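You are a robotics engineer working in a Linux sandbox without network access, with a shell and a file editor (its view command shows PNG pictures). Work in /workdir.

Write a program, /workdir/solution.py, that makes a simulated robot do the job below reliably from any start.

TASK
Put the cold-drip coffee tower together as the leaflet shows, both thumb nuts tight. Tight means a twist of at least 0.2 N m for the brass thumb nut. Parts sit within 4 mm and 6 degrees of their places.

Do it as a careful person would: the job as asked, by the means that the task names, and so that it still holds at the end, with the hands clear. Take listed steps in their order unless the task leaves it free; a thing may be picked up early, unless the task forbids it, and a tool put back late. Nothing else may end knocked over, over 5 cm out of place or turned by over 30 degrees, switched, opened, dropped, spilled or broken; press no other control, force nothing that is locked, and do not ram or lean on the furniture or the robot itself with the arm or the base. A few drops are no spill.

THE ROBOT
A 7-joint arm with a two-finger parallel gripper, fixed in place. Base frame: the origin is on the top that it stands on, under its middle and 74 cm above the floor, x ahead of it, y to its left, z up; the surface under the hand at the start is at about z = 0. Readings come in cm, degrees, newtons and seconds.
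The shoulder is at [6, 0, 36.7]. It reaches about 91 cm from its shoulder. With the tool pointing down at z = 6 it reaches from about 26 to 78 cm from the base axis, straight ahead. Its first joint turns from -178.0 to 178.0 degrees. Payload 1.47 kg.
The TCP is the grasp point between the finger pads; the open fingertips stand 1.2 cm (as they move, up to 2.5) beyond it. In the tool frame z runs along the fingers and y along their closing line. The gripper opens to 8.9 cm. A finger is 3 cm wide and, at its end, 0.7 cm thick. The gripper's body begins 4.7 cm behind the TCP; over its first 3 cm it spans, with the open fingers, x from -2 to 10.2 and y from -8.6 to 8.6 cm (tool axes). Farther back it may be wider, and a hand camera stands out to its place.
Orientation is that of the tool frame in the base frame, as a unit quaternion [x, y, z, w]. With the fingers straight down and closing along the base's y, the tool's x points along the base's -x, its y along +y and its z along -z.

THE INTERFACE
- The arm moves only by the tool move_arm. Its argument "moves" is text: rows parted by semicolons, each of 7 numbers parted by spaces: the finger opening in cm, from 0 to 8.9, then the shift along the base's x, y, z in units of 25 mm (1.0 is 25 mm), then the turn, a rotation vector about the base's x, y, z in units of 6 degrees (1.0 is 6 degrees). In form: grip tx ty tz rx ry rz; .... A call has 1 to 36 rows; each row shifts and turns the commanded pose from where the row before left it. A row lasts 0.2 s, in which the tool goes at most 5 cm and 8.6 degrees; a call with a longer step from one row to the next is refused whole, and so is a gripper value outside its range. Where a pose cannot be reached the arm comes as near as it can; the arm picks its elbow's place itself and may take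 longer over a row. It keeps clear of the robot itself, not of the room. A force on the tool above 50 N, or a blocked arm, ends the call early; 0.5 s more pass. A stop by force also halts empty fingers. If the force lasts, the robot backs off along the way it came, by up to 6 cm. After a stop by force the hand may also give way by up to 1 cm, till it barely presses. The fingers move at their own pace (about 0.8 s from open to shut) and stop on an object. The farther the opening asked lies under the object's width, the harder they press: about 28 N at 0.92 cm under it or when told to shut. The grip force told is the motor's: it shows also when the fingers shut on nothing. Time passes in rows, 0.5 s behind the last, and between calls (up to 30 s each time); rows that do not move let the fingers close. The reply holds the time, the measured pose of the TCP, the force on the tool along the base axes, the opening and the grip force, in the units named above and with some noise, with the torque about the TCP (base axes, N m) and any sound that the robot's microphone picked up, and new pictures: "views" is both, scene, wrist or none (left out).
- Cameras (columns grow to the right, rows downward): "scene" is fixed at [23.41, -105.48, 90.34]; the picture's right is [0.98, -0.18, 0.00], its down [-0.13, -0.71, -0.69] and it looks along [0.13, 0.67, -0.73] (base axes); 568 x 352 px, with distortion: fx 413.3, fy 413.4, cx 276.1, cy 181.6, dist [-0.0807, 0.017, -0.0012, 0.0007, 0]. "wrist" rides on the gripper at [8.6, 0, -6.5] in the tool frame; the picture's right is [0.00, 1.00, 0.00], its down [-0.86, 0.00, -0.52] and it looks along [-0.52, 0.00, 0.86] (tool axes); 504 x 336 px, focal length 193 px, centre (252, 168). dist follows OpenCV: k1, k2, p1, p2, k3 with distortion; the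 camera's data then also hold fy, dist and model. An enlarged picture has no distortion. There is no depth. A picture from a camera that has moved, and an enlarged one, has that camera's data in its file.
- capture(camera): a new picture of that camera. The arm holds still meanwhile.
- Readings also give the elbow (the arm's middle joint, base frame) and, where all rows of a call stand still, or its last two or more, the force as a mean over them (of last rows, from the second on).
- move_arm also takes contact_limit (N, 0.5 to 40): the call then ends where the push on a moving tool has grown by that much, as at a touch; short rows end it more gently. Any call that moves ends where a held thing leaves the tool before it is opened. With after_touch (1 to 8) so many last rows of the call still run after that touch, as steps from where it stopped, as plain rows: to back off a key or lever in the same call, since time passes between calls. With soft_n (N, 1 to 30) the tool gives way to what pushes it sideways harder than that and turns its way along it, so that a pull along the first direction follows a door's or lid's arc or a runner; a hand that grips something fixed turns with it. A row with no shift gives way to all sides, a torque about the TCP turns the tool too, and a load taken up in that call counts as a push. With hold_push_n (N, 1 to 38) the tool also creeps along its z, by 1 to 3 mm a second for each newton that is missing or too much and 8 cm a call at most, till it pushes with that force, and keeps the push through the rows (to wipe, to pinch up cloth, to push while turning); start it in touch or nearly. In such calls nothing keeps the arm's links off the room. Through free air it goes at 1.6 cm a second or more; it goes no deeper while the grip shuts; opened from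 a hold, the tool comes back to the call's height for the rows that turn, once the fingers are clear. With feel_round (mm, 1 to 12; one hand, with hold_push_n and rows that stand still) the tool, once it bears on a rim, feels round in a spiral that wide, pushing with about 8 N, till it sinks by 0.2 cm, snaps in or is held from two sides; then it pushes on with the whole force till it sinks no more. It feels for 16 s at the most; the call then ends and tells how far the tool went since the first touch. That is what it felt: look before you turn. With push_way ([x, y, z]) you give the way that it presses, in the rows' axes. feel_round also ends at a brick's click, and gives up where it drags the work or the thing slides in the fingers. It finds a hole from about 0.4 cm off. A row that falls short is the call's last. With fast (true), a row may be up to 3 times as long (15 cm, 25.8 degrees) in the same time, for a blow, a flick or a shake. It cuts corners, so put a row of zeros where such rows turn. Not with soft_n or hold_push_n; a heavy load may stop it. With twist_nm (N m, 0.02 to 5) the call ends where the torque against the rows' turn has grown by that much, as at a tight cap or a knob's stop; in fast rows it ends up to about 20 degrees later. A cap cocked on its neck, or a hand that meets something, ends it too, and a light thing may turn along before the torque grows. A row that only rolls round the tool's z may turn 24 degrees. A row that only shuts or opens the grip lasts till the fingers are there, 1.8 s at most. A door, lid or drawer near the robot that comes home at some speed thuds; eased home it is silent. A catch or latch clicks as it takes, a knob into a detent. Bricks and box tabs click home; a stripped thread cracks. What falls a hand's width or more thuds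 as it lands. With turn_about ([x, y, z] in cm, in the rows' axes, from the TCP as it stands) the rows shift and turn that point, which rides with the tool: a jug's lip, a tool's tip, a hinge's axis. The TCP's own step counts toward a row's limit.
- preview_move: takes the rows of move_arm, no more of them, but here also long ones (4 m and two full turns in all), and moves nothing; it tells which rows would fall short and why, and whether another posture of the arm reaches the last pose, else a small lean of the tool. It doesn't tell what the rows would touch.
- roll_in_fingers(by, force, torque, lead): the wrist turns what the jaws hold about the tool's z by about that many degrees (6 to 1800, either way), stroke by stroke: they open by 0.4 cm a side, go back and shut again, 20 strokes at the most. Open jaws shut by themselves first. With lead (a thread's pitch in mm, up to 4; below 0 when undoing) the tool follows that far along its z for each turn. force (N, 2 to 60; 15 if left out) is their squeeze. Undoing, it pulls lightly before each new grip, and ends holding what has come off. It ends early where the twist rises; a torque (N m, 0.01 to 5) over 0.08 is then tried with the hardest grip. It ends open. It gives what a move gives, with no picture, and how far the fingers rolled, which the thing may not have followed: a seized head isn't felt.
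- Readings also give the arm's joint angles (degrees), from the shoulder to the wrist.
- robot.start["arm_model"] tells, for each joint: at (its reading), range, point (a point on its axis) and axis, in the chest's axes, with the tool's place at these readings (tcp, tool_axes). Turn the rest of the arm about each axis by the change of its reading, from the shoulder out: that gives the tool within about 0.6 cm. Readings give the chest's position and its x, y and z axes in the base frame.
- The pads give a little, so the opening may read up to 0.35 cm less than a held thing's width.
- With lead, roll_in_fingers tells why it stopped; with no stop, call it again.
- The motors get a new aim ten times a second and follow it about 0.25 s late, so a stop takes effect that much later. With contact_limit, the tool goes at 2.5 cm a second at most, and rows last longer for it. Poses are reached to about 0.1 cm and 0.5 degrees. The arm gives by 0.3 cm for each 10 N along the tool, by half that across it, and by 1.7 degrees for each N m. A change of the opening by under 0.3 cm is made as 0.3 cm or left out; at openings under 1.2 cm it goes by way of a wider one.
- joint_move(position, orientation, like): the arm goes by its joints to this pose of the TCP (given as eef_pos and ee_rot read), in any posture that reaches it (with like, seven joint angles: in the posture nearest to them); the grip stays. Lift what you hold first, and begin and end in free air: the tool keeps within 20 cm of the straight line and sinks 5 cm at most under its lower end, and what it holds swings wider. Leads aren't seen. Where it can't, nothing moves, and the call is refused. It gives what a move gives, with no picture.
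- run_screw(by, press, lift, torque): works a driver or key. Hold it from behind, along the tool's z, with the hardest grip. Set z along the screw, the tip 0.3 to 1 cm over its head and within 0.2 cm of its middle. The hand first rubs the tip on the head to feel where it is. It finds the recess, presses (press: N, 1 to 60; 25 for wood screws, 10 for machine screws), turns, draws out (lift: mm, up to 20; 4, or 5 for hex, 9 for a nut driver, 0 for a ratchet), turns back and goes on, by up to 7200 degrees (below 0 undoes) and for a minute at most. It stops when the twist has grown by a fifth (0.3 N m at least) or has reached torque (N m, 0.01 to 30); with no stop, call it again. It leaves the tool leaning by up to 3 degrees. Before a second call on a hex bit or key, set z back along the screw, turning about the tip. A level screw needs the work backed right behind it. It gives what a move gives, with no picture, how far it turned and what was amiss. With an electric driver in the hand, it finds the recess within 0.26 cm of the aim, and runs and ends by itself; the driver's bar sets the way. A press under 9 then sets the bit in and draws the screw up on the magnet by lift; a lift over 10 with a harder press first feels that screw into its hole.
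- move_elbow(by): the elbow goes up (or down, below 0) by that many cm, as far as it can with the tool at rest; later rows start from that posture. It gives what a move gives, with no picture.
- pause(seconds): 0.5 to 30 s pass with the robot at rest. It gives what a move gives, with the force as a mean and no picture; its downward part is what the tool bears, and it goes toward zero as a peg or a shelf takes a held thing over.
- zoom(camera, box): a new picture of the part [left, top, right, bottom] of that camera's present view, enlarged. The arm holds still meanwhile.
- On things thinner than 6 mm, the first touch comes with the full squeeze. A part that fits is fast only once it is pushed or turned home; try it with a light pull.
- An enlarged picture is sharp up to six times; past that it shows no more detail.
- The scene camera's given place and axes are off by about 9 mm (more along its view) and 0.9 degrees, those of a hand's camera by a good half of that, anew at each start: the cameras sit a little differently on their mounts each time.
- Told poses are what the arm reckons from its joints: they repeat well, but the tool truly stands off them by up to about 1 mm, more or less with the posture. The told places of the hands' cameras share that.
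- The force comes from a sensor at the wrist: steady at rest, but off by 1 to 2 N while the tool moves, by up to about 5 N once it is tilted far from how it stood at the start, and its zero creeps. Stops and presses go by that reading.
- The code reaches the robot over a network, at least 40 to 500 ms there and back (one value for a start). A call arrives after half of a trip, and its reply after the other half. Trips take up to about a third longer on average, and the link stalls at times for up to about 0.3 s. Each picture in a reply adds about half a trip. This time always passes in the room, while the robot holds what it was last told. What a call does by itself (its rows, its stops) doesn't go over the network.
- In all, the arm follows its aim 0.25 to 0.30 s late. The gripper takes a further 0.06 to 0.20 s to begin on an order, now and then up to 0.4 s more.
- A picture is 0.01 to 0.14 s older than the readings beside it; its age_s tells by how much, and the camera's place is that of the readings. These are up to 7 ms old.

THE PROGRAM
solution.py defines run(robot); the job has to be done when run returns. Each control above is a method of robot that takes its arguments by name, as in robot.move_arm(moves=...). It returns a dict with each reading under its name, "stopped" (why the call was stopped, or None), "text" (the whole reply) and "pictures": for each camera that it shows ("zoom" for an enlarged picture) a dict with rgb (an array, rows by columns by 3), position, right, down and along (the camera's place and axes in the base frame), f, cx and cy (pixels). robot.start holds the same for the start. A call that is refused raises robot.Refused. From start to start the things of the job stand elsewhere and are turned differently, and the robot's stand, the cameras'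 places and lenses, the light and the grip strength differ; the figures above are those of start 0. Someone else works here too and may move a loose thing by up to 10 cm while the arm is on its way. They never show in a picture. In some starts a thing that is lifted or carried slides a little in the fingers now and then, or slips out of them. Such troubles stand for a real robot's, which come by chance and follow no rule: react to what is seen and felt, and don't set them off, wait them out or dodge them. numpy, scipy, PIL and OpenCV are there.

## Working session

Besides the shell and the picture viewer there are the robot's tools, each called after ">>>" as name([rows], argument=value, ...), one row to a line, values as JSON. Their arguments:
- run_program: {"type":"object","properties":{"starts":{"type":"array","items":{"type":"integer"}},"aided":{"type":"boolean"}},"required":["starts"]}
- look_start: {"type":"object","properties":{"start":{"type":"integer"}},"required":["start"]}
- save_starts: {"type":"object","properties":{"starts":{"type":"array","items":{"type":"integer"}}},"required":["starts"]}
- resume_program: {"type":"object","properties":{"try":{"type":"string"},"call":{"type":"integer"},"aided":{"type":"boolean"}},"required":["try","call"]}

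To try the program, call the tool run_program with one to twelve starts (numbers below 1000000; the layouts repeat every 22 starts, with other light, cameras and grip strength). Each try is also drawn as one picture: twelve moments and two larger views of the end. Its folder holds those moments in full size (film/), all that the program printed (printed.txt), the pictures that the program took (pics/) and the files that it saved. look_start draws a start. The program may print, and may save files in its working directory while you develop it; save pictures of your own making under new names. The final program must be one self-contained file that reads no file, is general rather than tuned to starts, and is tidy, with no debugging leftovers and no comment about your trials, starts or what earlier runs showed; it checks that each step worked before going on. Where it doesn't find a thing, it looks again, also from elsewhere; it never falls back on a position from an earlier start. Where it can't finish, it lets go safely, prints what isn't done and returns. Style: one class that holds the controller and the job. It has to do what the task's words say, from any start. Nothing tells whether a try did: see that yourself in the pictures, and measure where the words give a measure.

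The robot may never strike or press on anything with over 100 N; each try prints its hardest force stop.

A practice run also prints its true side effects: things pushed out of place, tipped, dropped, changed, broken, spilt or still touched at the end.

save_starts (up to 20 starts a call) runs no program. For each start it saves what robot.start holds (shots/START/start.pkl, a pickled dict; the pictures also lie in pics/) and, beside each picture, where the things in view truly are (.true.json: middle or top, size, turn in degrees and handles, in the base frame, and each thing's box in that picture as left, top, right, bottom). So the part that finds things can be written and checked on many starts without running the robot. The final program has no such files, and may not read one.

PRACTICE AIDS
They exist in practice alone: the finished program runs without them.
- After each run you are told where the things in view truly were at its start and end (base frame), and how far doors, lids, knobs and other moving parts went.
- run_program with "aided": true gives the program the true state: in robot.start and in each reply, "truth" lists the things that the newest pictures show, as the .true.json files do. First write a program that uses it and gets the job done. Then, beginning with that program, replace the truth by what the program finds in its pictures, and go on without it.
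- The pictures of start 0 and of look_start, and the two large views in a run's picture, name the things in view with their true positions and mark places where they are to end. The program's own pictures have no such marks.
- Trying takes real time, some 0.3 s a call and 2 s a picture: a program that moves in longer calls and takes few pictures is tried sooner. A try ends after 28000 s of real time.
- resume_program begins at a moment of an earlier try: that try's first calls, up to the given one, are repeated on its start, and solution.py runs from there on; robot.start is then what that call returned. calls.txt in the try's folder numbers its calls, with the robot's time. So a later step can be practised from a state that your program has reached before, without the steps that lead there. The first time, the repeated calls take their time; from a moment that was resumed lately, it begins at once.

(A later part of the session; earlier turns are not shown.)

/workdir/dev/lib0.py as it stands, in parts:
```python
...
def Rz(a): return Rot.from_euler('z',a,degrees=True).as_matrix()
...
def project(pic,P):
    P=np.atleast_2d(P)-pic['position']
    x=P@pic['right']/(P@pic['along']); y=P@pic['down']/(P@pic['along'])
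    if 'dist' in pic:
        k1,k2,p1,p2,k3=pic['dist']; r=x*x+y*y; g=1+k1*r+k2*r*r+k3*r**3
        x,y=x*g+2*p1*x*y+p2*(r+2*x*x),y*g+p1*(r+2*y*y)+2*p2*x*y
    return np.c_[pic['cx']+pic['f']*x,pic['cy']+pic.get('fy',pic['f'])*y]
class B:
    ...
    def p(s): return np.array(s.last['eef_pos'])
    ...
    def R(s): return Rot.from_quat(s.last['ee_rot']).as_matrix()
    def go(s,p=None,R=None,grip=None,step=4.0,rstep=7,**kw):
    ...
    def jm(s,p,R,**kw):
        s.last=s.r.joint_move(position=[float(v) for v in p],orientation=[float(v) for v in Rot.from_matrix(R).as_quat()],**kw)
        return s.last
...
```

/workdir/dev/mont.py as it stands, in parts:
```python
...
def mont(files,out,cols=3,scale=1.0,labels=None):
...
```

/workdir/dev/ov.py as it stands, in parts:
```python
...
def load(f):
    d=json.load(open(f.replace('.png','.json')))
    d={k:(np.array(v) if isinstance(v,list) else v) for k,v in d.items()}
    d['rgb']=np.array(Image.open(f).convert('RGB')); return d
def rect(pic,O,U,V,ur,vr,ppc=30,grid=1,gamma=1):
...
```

View /workdir/v/a.png

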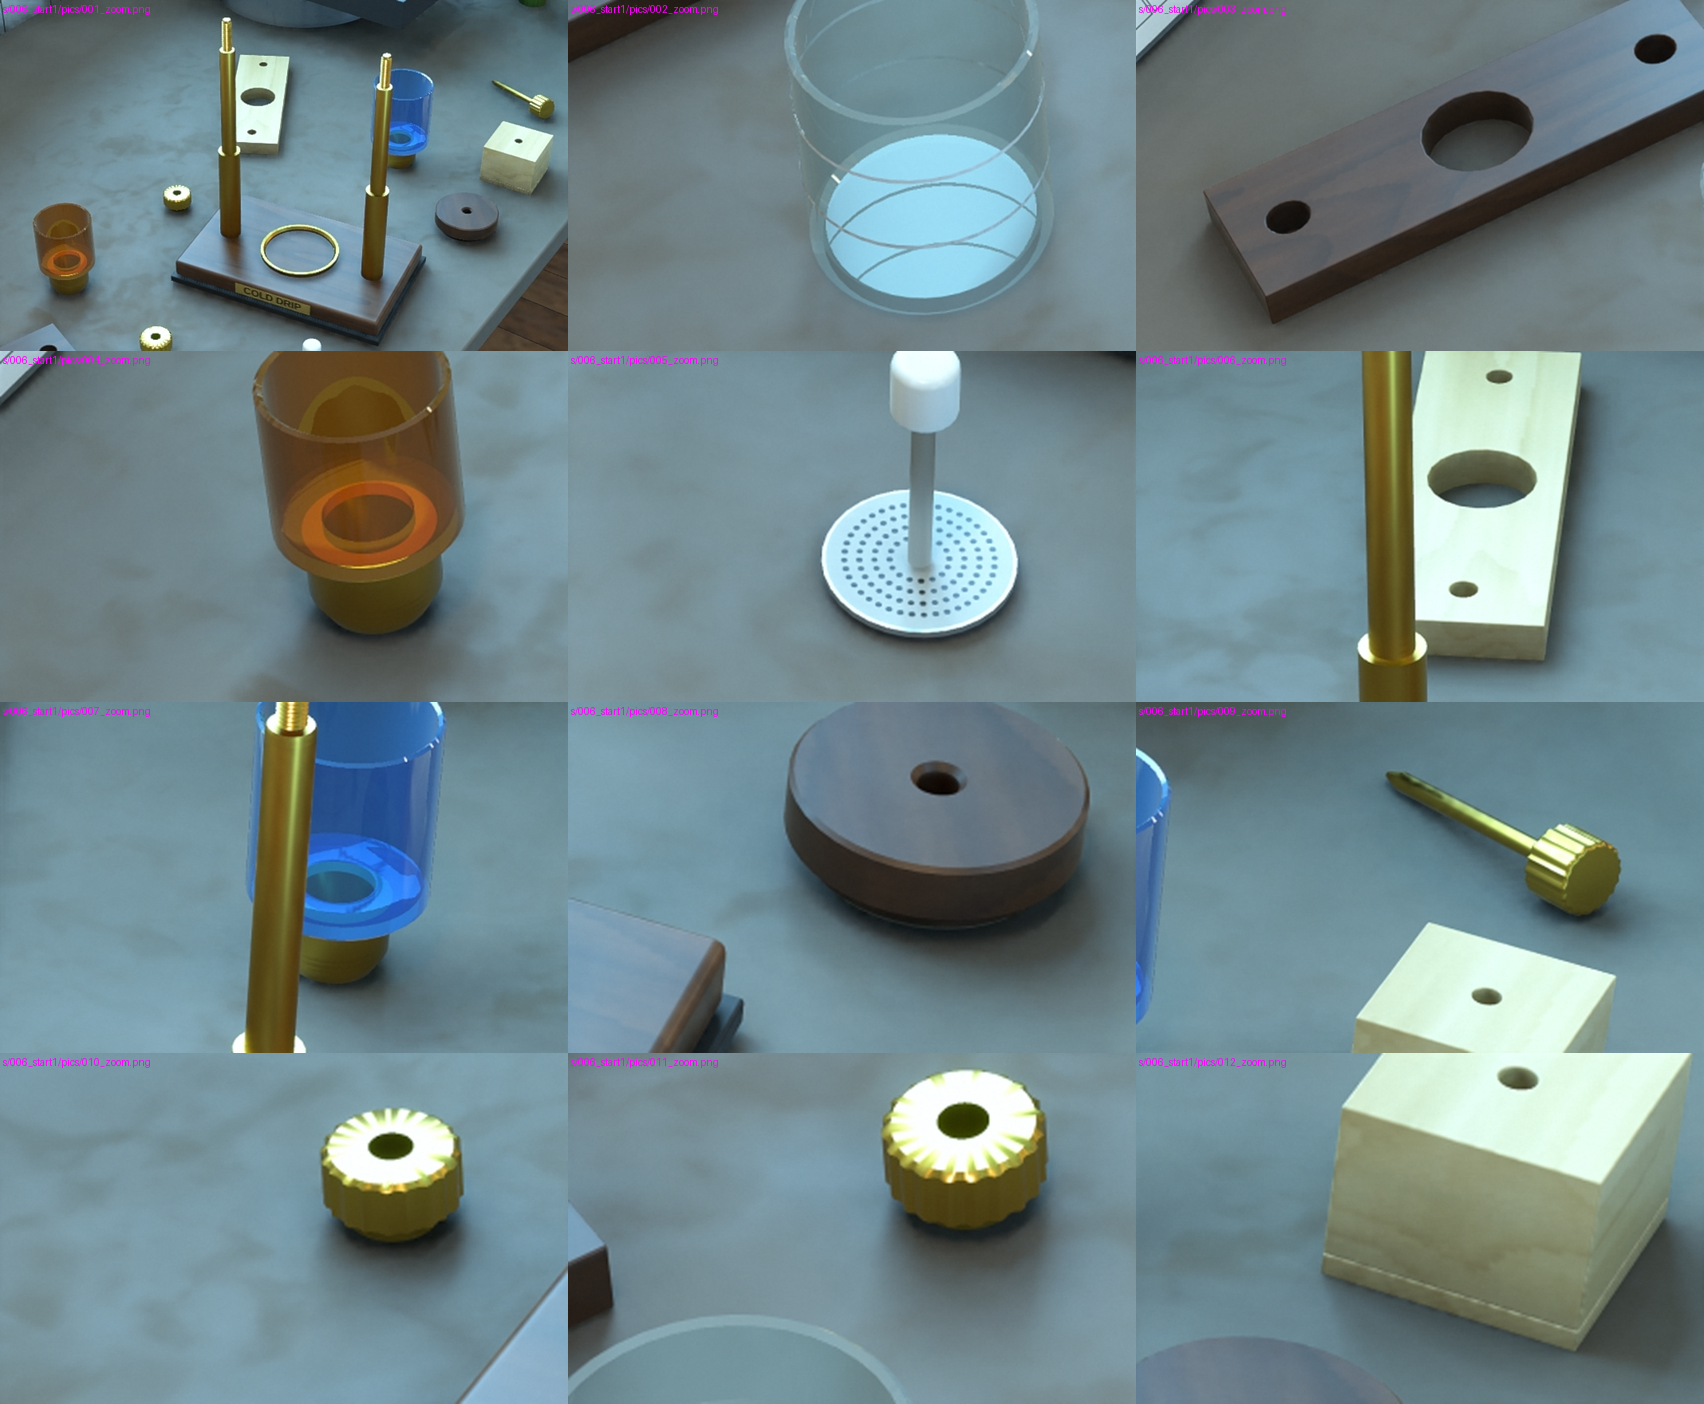

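View /workdir/v/b.png

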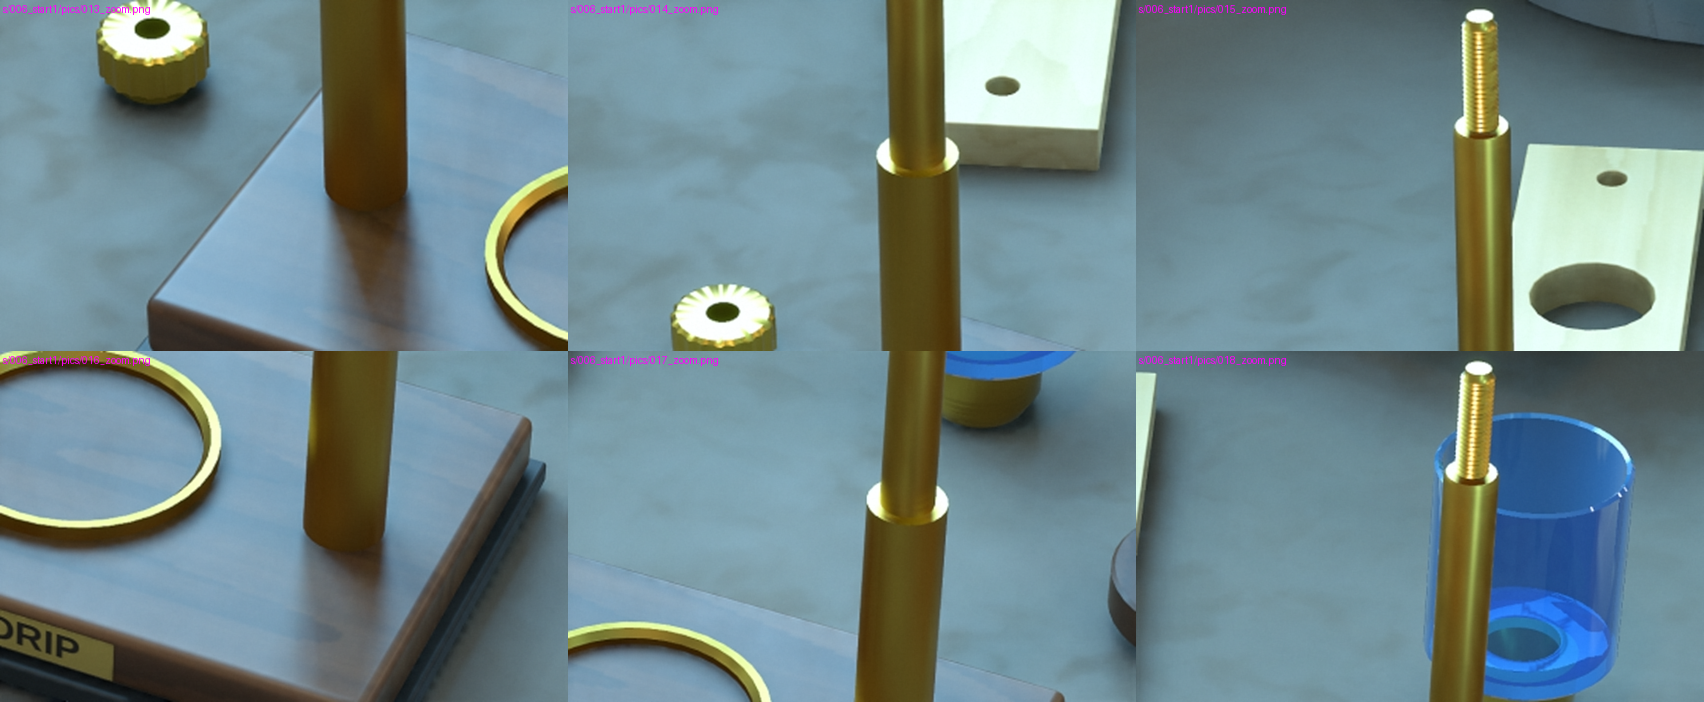

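View /workdir/v/c.png

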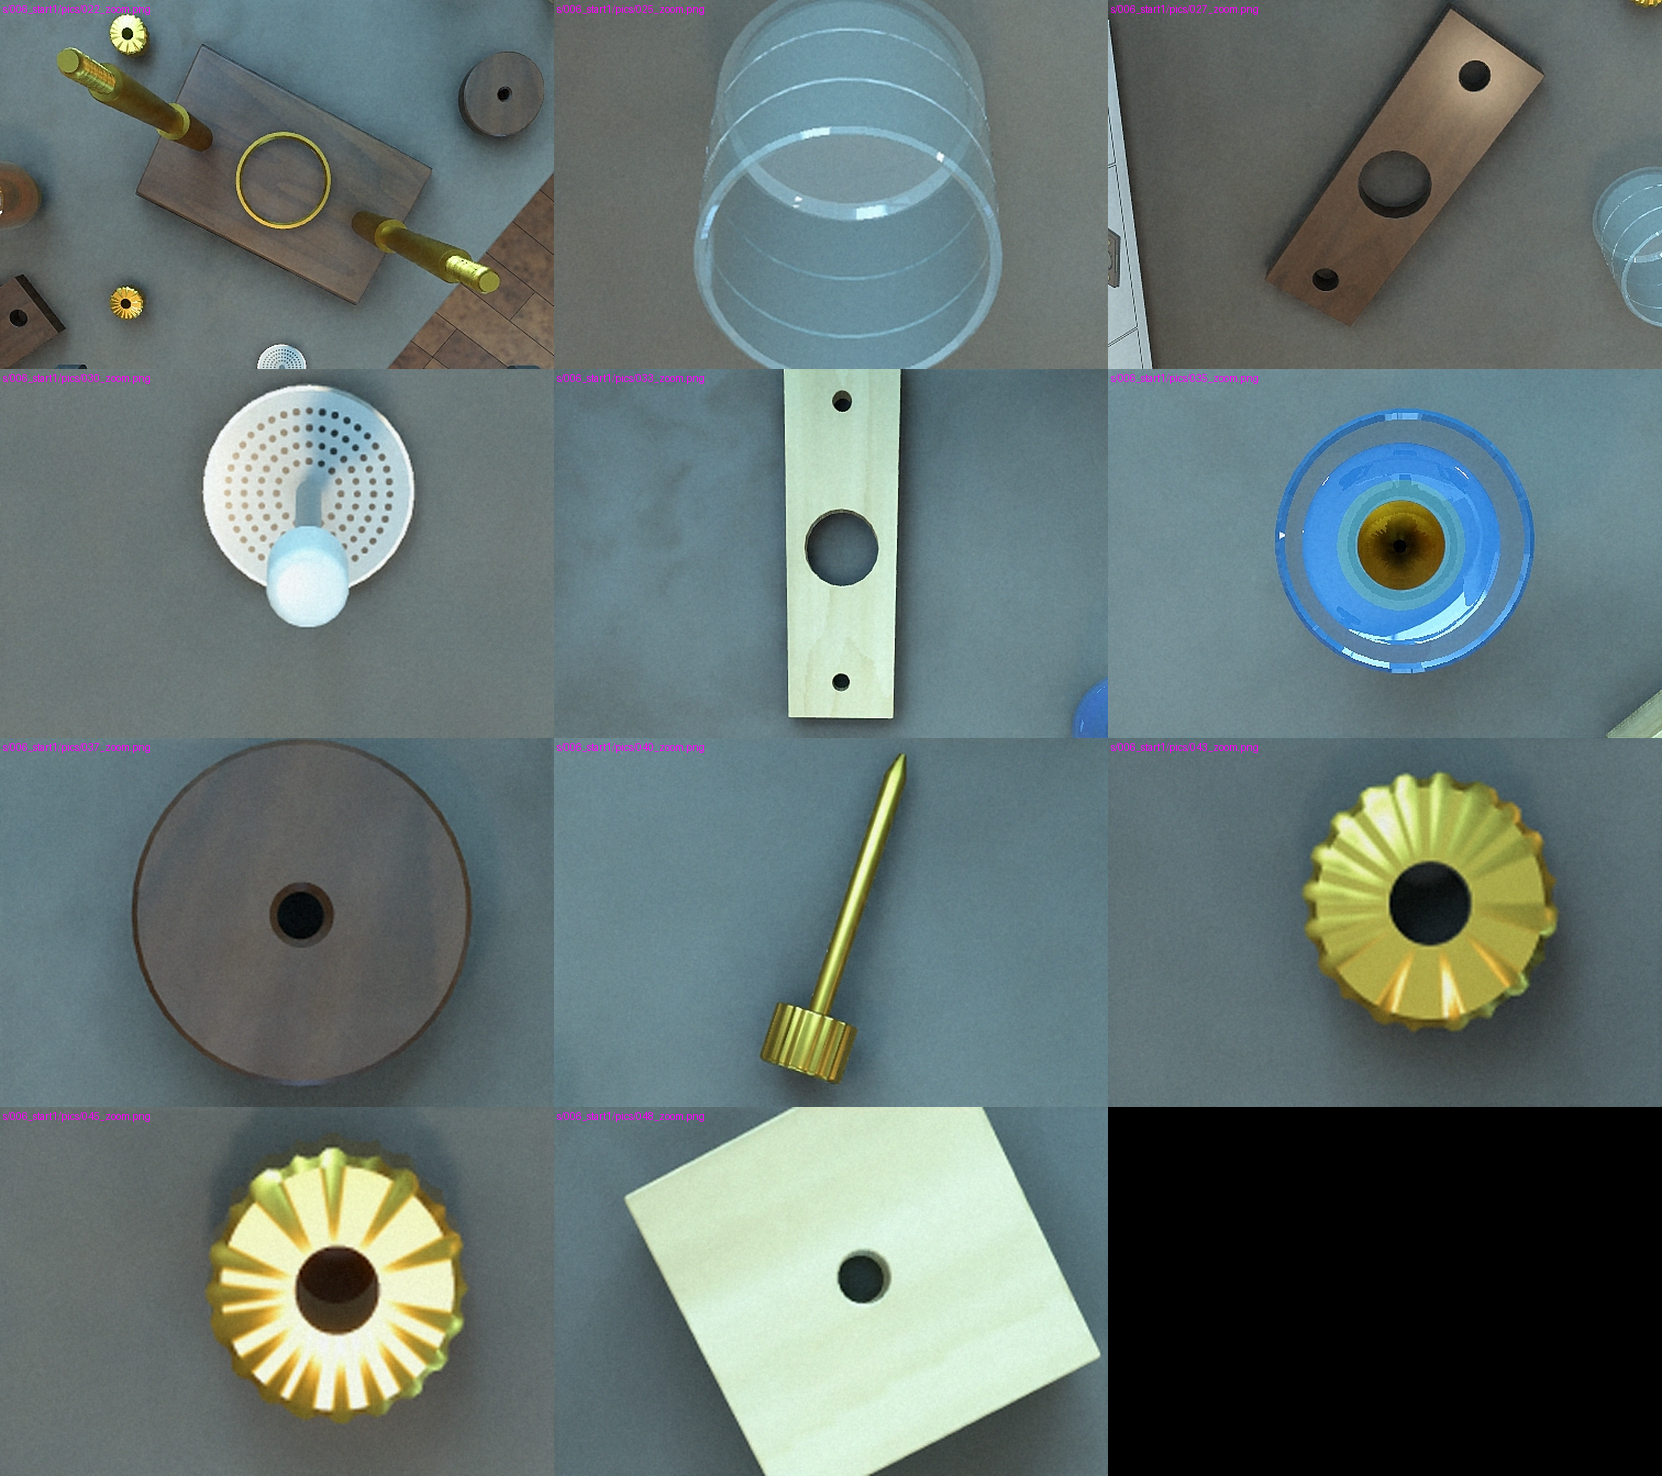

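```bash
cd /workdir; cat > /tmp/a.py <<'E'
import sys; sys.path.insert(0,'/workdir/dev')
from ov import *; from mont import mont
ims=[];lab=[]
for s in range(20):
    if s==14: continue
    pic=load(f'shots/{s}/pics/000_scene.png'); T=json.load(open(f'shots/{s}/pics/000_scene.true.json'))['things']
    k=3
    im=rect(pic,np.zeros(3),np.array([1.,0,0]),np.array([0,1.,0]),(-20,100),(-70,70),ppc=k,grid=0,gamma=.7).copy()
    f=lambda p:(int((p[0]+20)*k),int((70-p[1])*k))
    for r in (20,71): cv2.circle(im,f((6,0)),r*k,(255,255,0),1)
    out=[]
    for t in T:
        c=np.array(t['centre']); R=Rz(t['yaw']); a,b=np.array(t['size'][:2])/2
        r=np.hypot(c[0]-6,c[1]); az=np.degrees(np.arctan2(c[1],c[0]-6))
        if a!=b: cv2.polylines(im,[np.array([f(c+R@[i*a,j*b,0]) for i,j in((1,1),(1,-1),(-1,-1),(-1,1))])],True,(255,0,255))
        else: cv2.circle(im,f(c),int(a*k),(255,0,255))
        if r>70 or r<25: out.append('%s r=%.0f az=%.0f%s'%(t['name'].split()[-1] if 'shelf' not in t['name'] else t['name'],r,az,' rel=%.0f'%((t['yaw']-az+90)%180-90) if a!=b or 'valve' in t['name'] else ''))
    print(s,'; '.join(out))
    ims.append(im);lab.append(str(s))
mont(ims,'v/a.png',5,1,lab)
E
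python3 /tmp/a.py
```

```text
0 dark shelf r=20 az=-26 rel=32; pale shelf r=74 az=-38 rel=12; lid r=70 az=-47; valve r=82 az=-50 rel=40; holder r=75 az=-56 rel=16
1 beaker r=74 az=25; dark shelf r=71 az=14 rel=-33; pale shelf r=24 az=30 rel=0
2 cup r=74 az=-65; filter r=82 az=-75
3 dark shelf r=75 az=19 rel=6; cup r=84 az=26; filter r=71 az=31; pale shelf r=19 az=28 rel=-28
4 beaker r=75 az=-23; pale shelf r=25 az=-38 rel=-82; lid r=20 az=10
5 dark shelf r=74 az=-34 rel=-36; cup r=74 az=-17; pale shelf r=16 az=7 rel=-69
6 pale shelf r=24 az=33 rel=72; valve r=25 az=-38 rel=48
7 dark shelf r=76 az=-25 rel=45
8 cup r=81 az=21; filter r=71 az=24; pale shelf r=22 az=43 rel=-58; leaflet r=71 az=-4 rel=7
9 beaker r=83 az=19; cup r=76 az=29
10 dark shelf r=72 az=19 rel=-40; cup r=73 az=27; pale shelf r=21 az=44 rel=-44; nut r=75 az=34; leaflet r=73 az=-7 rel=12
11 dark shelf r=74 az=18 rel=-29; cup r=76 az=27; pale shelf r=25 az=43 rel=-42
12 lid r=24 az=25
13 pale shelf r=23 az=33 rel=-73; nut r=23 az=-8
15 dark shelf r=74 az=7 rel=65; pale shelf r=17 az=-5 rel=-16; lid r=17 az=46; leaflet r=71 az=-20 rel=13
16 beaker r=84 az=26; dark shelf r=71 az=20 rel=-0; nut r=70 az=36
17 beaker r=77 az=-27; pale shelf r=19 az=-40 rel=2; lid r=19 az=25; nut r=24 az=-5
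18 pale shelf r=22 az=48 rel=67
19 filter r=80 az=27; pale shelf r=19 az=27 rel=-26; nut r=71 az=15
```

View /workdir/v/a.png

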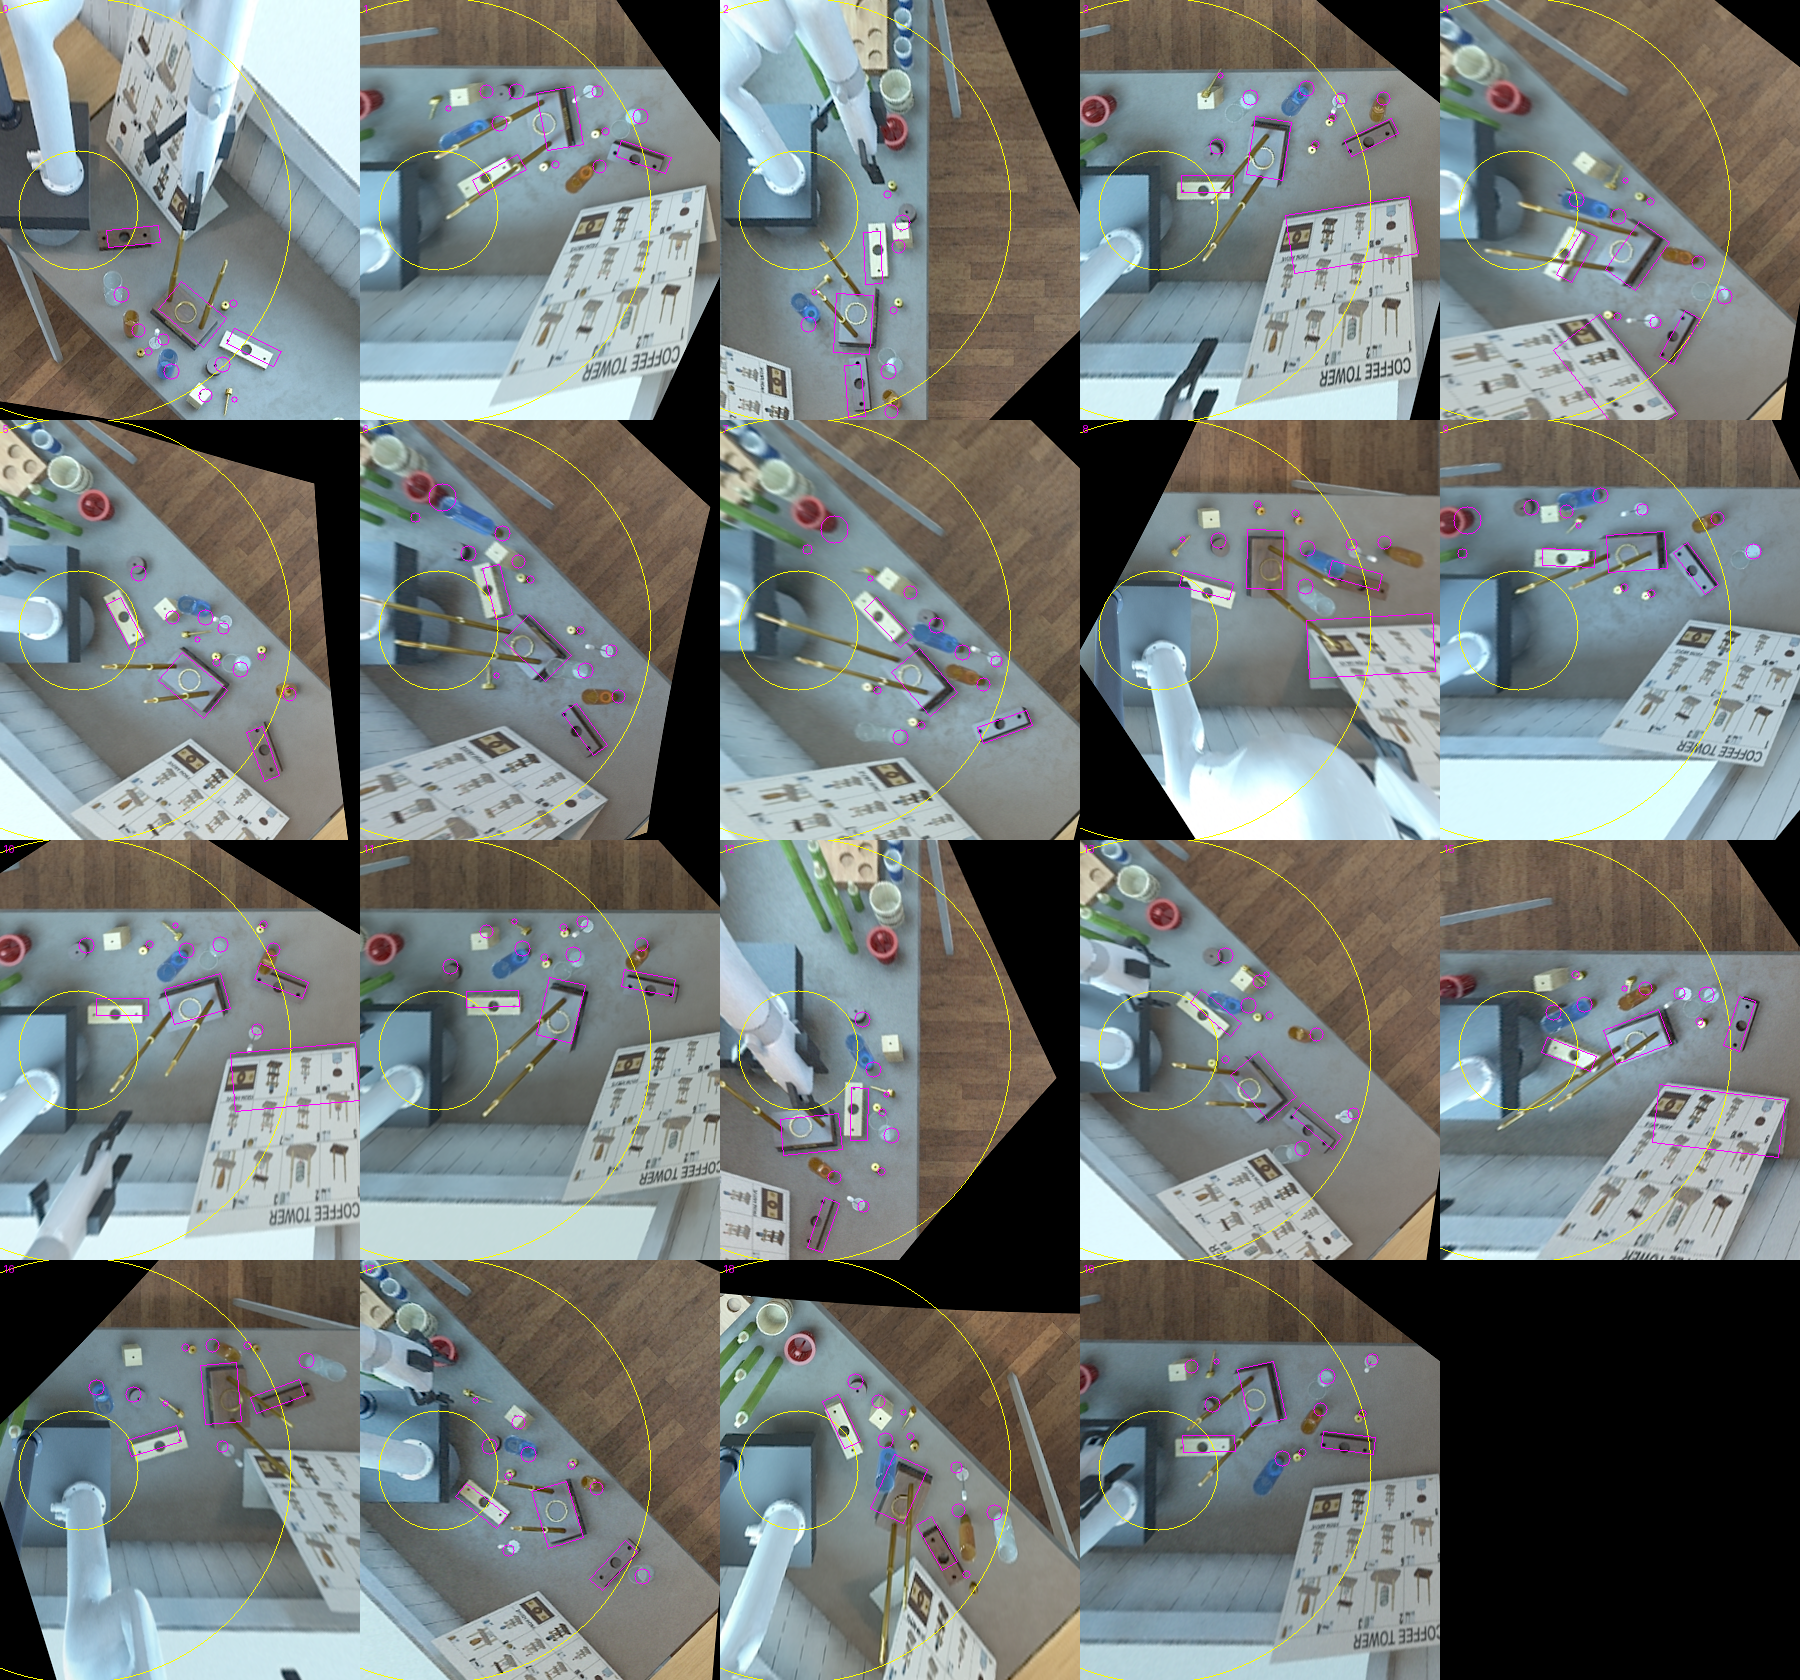

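```bash
cd /workdir; cat >> dev/lib0.py <<'E'
def frames(start,q):
    m=start['arm_model']; T=np.eye(4); T[:3,3]=start['chest position']; out=[]
    for i in range(7):
        R=Rot.from_rotvec(np.array(m['axis'][i])/np.linalg.norm(m['axis'][i])*np.radians(q[i]-m['at'][i])).as_matrix(); p=np.array(m['point'][i])
        M=np.eye(4); M[:3,:3]=R; M[:3,3]=p-R@p; T=T@M
        out.append((T[:3,:3]@p+T[:3,3],T[:3,:3]@np.array(m['axis'][i])))
    return out,T[:3,:3]@m['tcp']+T[:3,3],Rot.from_matrix(T[:3,:3]@np.array(m['tool_axes']).T).as_matrix()
E
cat > solution.py <<'E'
import sys,pickle; sys.path.insert(0,'/workdir/dev')
from lib0 import *
def run(robot):
    b=B(robot); log=[]
    for q in ([-21,75,-20,30,0,40,0],[-21,75,70,30,0,40,0],[-21,75,-110,30,0,40,0]):
        F,p,R=frames(robot.start,q)
        try: b.jm(p,R,like=q)
        except robot.Refused as e: print(e); continue
        print(q,b.last['joint angles'],p.round(2),b.last['eef_pos'])
        F,p,R=frames(robot.start,b.last['joint angles'])
        for P in (F[3][0],F[4][0]):
            u=project(b.scene,P)[0]; print(u)
        log.append((b.last['joint angles'],robot.capture(camera='scene')['pictures']['scene']))
    pickle.dump((robot.start,log),open('log.pkl','wb'))
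E
python3 - <<'E'
import pickle,sys; sys.path.insert(0,'/workdir/dev')
from lib0 import *
for s in (0,2,5,9,11,13,15,17,18,4,7):
    d=pickle.load(open(f'/workdir/shots/{s}/start.pkl','rb')); c=d['pictures']['scene']
    az=np.degrees(np.arctan2(c['position'][1],c['position'][0]-6))
    print(s,round(az),[project(c,[[6+r*np.cos(np.radians(az+k)),r*np.sin(np.radians(az+k)),45] for r in (25,70)]).round().tolist() for k in (-90,90)])
E
```

```text
0 -81 [[[28.0, 34.0], [-177.0, 73.0]], [[227.0, -0.0], [376.0, -21.0]]]
2 -56 [[[282.0, -5.0], [151.0, -18.0]], [[439.0, 13.0], [586.0, 34.0]]]
5 -6 [[[270.0, -57.0], [107.0, -70.0]], [[473.0, -34.0], [664.0, -7.0]]]
9 26 [[[205.0, 19.0], [85.0, 22.0]], [[340.0, 19.0], [459.0, 20.0]]]
11 38 [[[244.0, 22.0], [126.0, 20.0]], [[383.0, 27.0], [508.0, 34.0]]]
13 -9 [[[201.0, 7.0], [69.0, 10.0]], [[352.0, 7.0], [485.0, 10.0]]]
15 27 [[[267.0, 33.0], [147.0, 30.0]], [[409.0, 38.0], [542.0, 45.0]]]
17 -12 [[[238.0, -6.0], [104.0, -12.0]], [[395.0, 4.0], [536.0, 16.0]]]
18 69 [[[323.0, 66.0], [184.0, 51.0]], [[505.0, 87.0], [690.0, 111.0]]]
4 -14 [[[239.0, 22.0], [116.0, 21.0]], [[383.0, 26.0], [514.0, 31.0]]]
7 -18 [[[234.0, 33.0], [119.0, 33.0]], [[366.0, 35.0], [486.0, 39.0]]]
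```

```bash
cd /workdir; cat > solution.py <<'E'
import sys,pickle; sys.path.insert(0,'/workdir/dev')
from lib0 import *
def run(robot):
    b=B(robot); log=[]
    b.go(b.p+[0,0,10])
    for q in ([-15,75,0,30,0,10,0],[-15,75,25,30,0,10,0],[-15,75,-25,30,0,10,0],[-15,75,-65,30,0,10,0],[-15,75,-115,30,0,10,0]):
        F,p,R=frames(robot.start,q)
        try: b.jm(p,R,like=q)
        except robot.Refused as e: print(e); continue
        print(q,b.last['joint angles'],p.round(2),b.last['eef_pos'])
        log.append((b.last['joint angles'],robot.zoom(camera='scene',box=[110,0,410,180])['pictures']['zoom']))
    pickle.dump((robot.start,log),open('log.pkl','wb'))
E
```

```text
(no output)
```

>>> run_program(starts=[18], aided=true)

```text
start 18: the program ran to its end; ended at 13 s after 11 calls; force stops 0; side effects: none; picture: runs/007_start18/film.png
truly, at the start (base frame, cm): coffee tower stand middle [39.6, -6.3, 12.1], turned 66.0 degrees; clear beaker middle [71.6, -14.2, 3.4], turned 87.0 degrees; dark shelf middle [52.4, -24.5, 0.7], turned -60.0 degrees; amber grounds cup middle [59.6, -13.5, 3.7], turned 131.0 degrees; coffee filter middle [58.8, 1.0, 3.0], turned 67.0 degrees; pale shelf middle [20.5, 16.2, 0.7], turned 115.0 degrees; blue water tank middle [35.1, 9.8, 4.6], turned -132.0 degrees; wooden tank lid middle [25.2, 29.5, 1.0], turned -152.0 degrees; brass drip valve middle [41.1, 19.1, 0.7], turned 154.0 degrees; brass thumb nut middle [62.0, -34.8, 0.8], turned 82.0 degrees; brass thumb nut middle [43.4, 11.1, 0.8], turned -58.0 degrees; wooden valve holder middle [32.9, 23.0, 2.0], turned 140.0 degrees
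truly, at the end (base frame, cm): coffee tower stand middle [39.6, -6.3, 12.1], turned 66.0 degrees; clear beaker middle [71.6, -14.2, 3.4], turned 87.0 degrees; dark shelf middle [52.4, -24.5, 0.7], turned -60.0 degrees; amber grounds cup middle [59.6, -13.5, 3.7], turned 131.0 degrees; coffee filter middle [58.8, 1.0, 3.0], turned 67.0 degrees; pale shelf middle [20.5, 16.2, 0.7], turned 115.0 degrees; blue water tank middle [35.1, 9.8, 4.6], turned -132.0 degrees; wooden tank lid middle [25.2, 29.5, 1.0], turned -152.0 degrees; brass drip valve middle [41.1, 19.1, 0.7], turned 154.0 degrees; brass thumb nut middle [62.0, -34.8, 0.8], turned 82.0 degrees; brass thumb nut middle [43.4, 11.1, 0.8], turned -58.0 degrees
[-15, 75, 0, 30, 0, 10, 0] [-16.0, 76.1, 3.1, 27.7, -5.6, 11.4, 2.7] [ 93.25 -23.38  34.3 ] [93.31, -23.35, 34.33]
[-15, 75, 25, 30, 0, 10, 0] [-14.4, 74.4, 22.6, 30.5, 3.1, 10.0, -0.7] [ 95.46 -12.73  36.62] [95.41, -12.74, 36.65]
[-15, 75, -25, 30, 0, 10, 0] [-15.8, 75.3, -23.2, 29.0, -2.6, 10.5, 0.9] [ 89.83 -33.71  36.63] [89.86, -33.75, 36.67]
[-15, 75, -65, 30, 0, 10, 0] [-15.3, 74.6, -63.5, 30.0, -1.7, 9.8, 0.3] [ 83.51 -44.88  48.63] [83.49, -44.91, 48.61]
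[-15, 75, -115, 30, 0, 10, 0] [-14.8, 73.6, -111.3, 29.3, -7.2, 10.2, 3.2] [ 78.08 -43.42  69.61] [78.14, -43.38, 69.62]
```

```bash
cd /workdir; cat > /tmp/a.py <<'E'
import sys,pickle; sys.path.insert(0,'/workdir/dev')
from ov import *; from mont import mont
start,log=pickle.load(open('runs/007_start18/log.pkl','rb'))
ims=[]
for k in (2,3,4):
    q,pic=log[k]
    F,p,R=frames(start,q)
    W=F[4][0]; a5=F[4][1]; a4=F[3][1]; n=np.cross(a5,a4)
    v=W-a5*15-pic['position']; v/=np.linalg.norm(v)
    print(k,'view.a4',v@a4,'view.n',v@n,'a5',v@a5)
    up=np.cross(v,a5); up/=np.linalg.norm(up); up*=np.sign(up[2]); print('  up.a4',up@a4,'up.n',up@n)
    ppc=17
    im=rect(pic,W,-a5,up,(-32,68),(-17,13),ppc=ppc,gamma=1.6,grid=5).copy()
    for P in [f[0] for f in F]+[p]:
        c=pic['position']; t=((W-c)@np.cross(a5,up))/((P-c)@np.cross(a5,up)); Q=c+t*(P-c)-W
        cv2.circle(im,(int((-Q@a5+32)*ppc),int((13-Q@up)*ppc)),4,(255,0,0),-1)
    ims.append(im)
mont(ims,'v/a.png',1,1)
E
python3 /tmp/a.py
```

```text
2 view.a4 -0.6699712476594927 view.n -0.5377393364445421 a5 0.5118368341824201
  up.a4 -0.6259350175002851 up.n 0.7798705604181327
3 view.a4 -0.08431459036236981 view.n -0.7635475879501866 a5 0.6402335143394092
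  up.a4 -0.9939474399715571 up.n 0.10975353033692567
4 view.a4 0.635416221878371 view.n -0.5784235586268688 a5 0.5115333445914508
  up.a4 -0.6731503175389478 up.n -0.739499698469758
```

View /workdir/v/a.png

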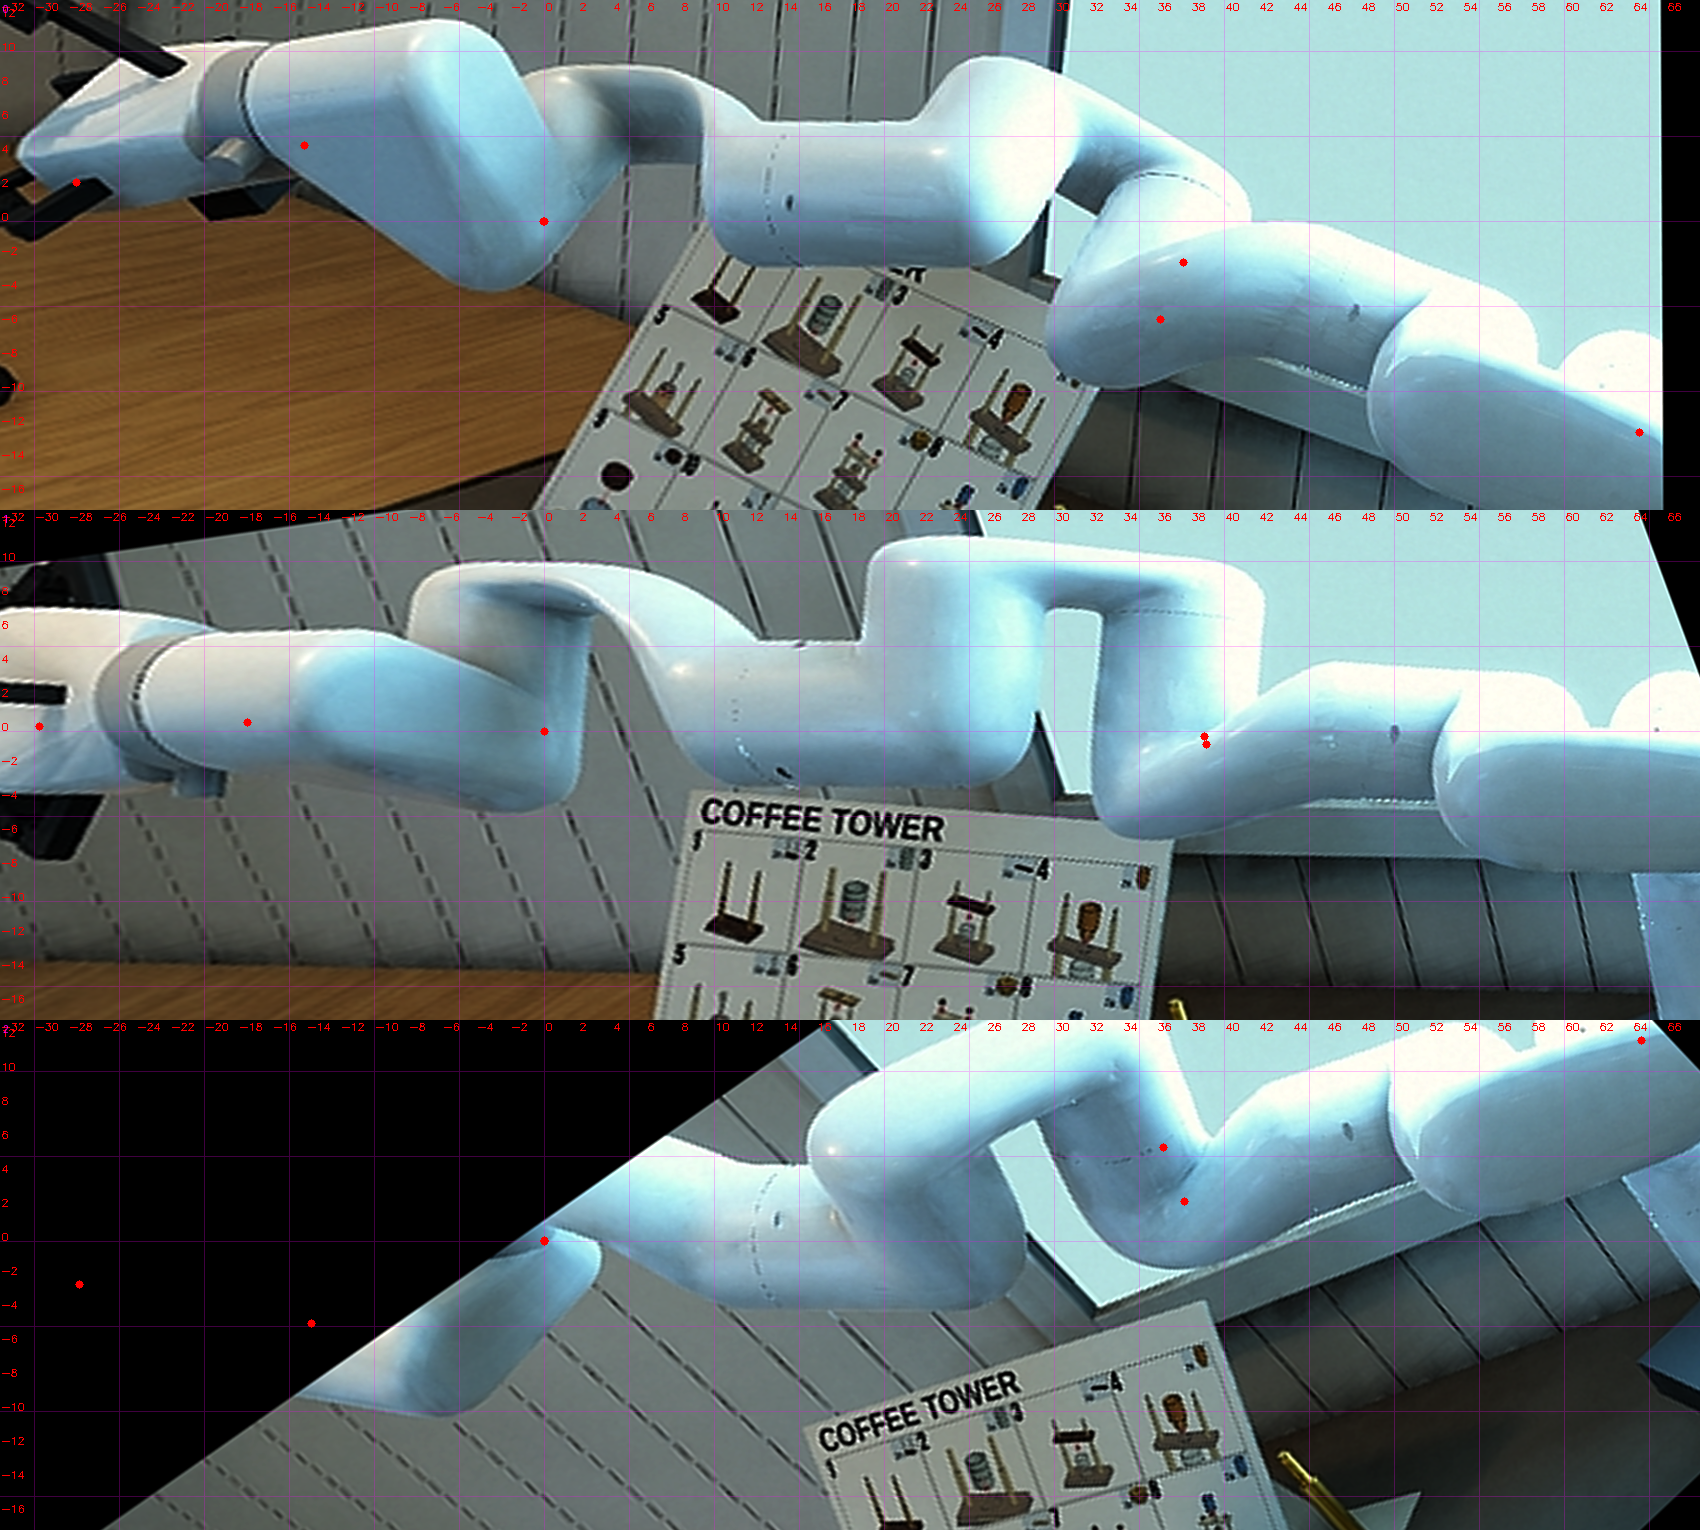

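```bash
cd /workdir; cat > solution.py <<'E'
import sys,pickle,time; sys.path.insert(0,'/workdir/dev')
from lib0 import *
def pol(r,az,z): return np.array([6+r*np.cos(np.radians(az)),r*np.sin(np.radians(az)),z])
def cam_out(az,rel=0,tilt=0): return Rz(az)@Rot.from_euler('y',-tilt,degrees=True).as_matrix()@Rz(rel)@np.diag([1.,-1,-1])
def run(robot):
    b=B(robot)
    def st(n): print(n,b.last['time'],b.last['eef_pos'],b.last['joint angles'],b.last['contact_force'],b.last['stopped'])
    st('start'); b.go(pol(40,0,40)); st('up')
    sg=np.sign(b.last['joint angles'][6])
    for k in range(2):
        b.go(R=Rz(sg*85)@b.R); st('turn')
    b.go(R=cam_out(0)); st('out')
    for k in range(3): b.go(b.p); st('stay')
    for k in range(3): b.go(pol(40,0,40),cam_out(0)); st('same')
    for r,az,z,rel,t in ((60,0,38,0,0),(70,0,38,0,31),(30,0,38,0,31),(30,40,38,0,31),(30,40,32,90,0),(22,40,32,90,0),(22,40,20,90,0),(22,40,14,90,0),(22,40,32,0,0),(40,20,38,0,0),(40,0,38,0,0)):
        t0=time.time(); b.go(pol(r,az,z),cam_out(az,rel,t)); st((r,az,z,rel,t,round(time.time()-t0,2)))
    for az,rel,t in ((0,0,0),(0,90,0),(0,170,0),(45,0,0),(45,90,0),(0,0,-15),(0,90,-10),(0,0,-25)):
        b.go(pol(35,az,36),cam_out(az,rel,t))
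        rows=['6.5 0 0 %.3f 0 0 0'%((2.4-36)/2.5)]+['6.5 %.3f %.3f 0 0 0 0'%tuple(-pol(1,az,0)[:2]/2.5+[6/2.5,0])]*25
        print(az,rel,t,robot.preview_move(moves=';'.join(rows))['text'][:260])
E
```

```text
(no output)
```

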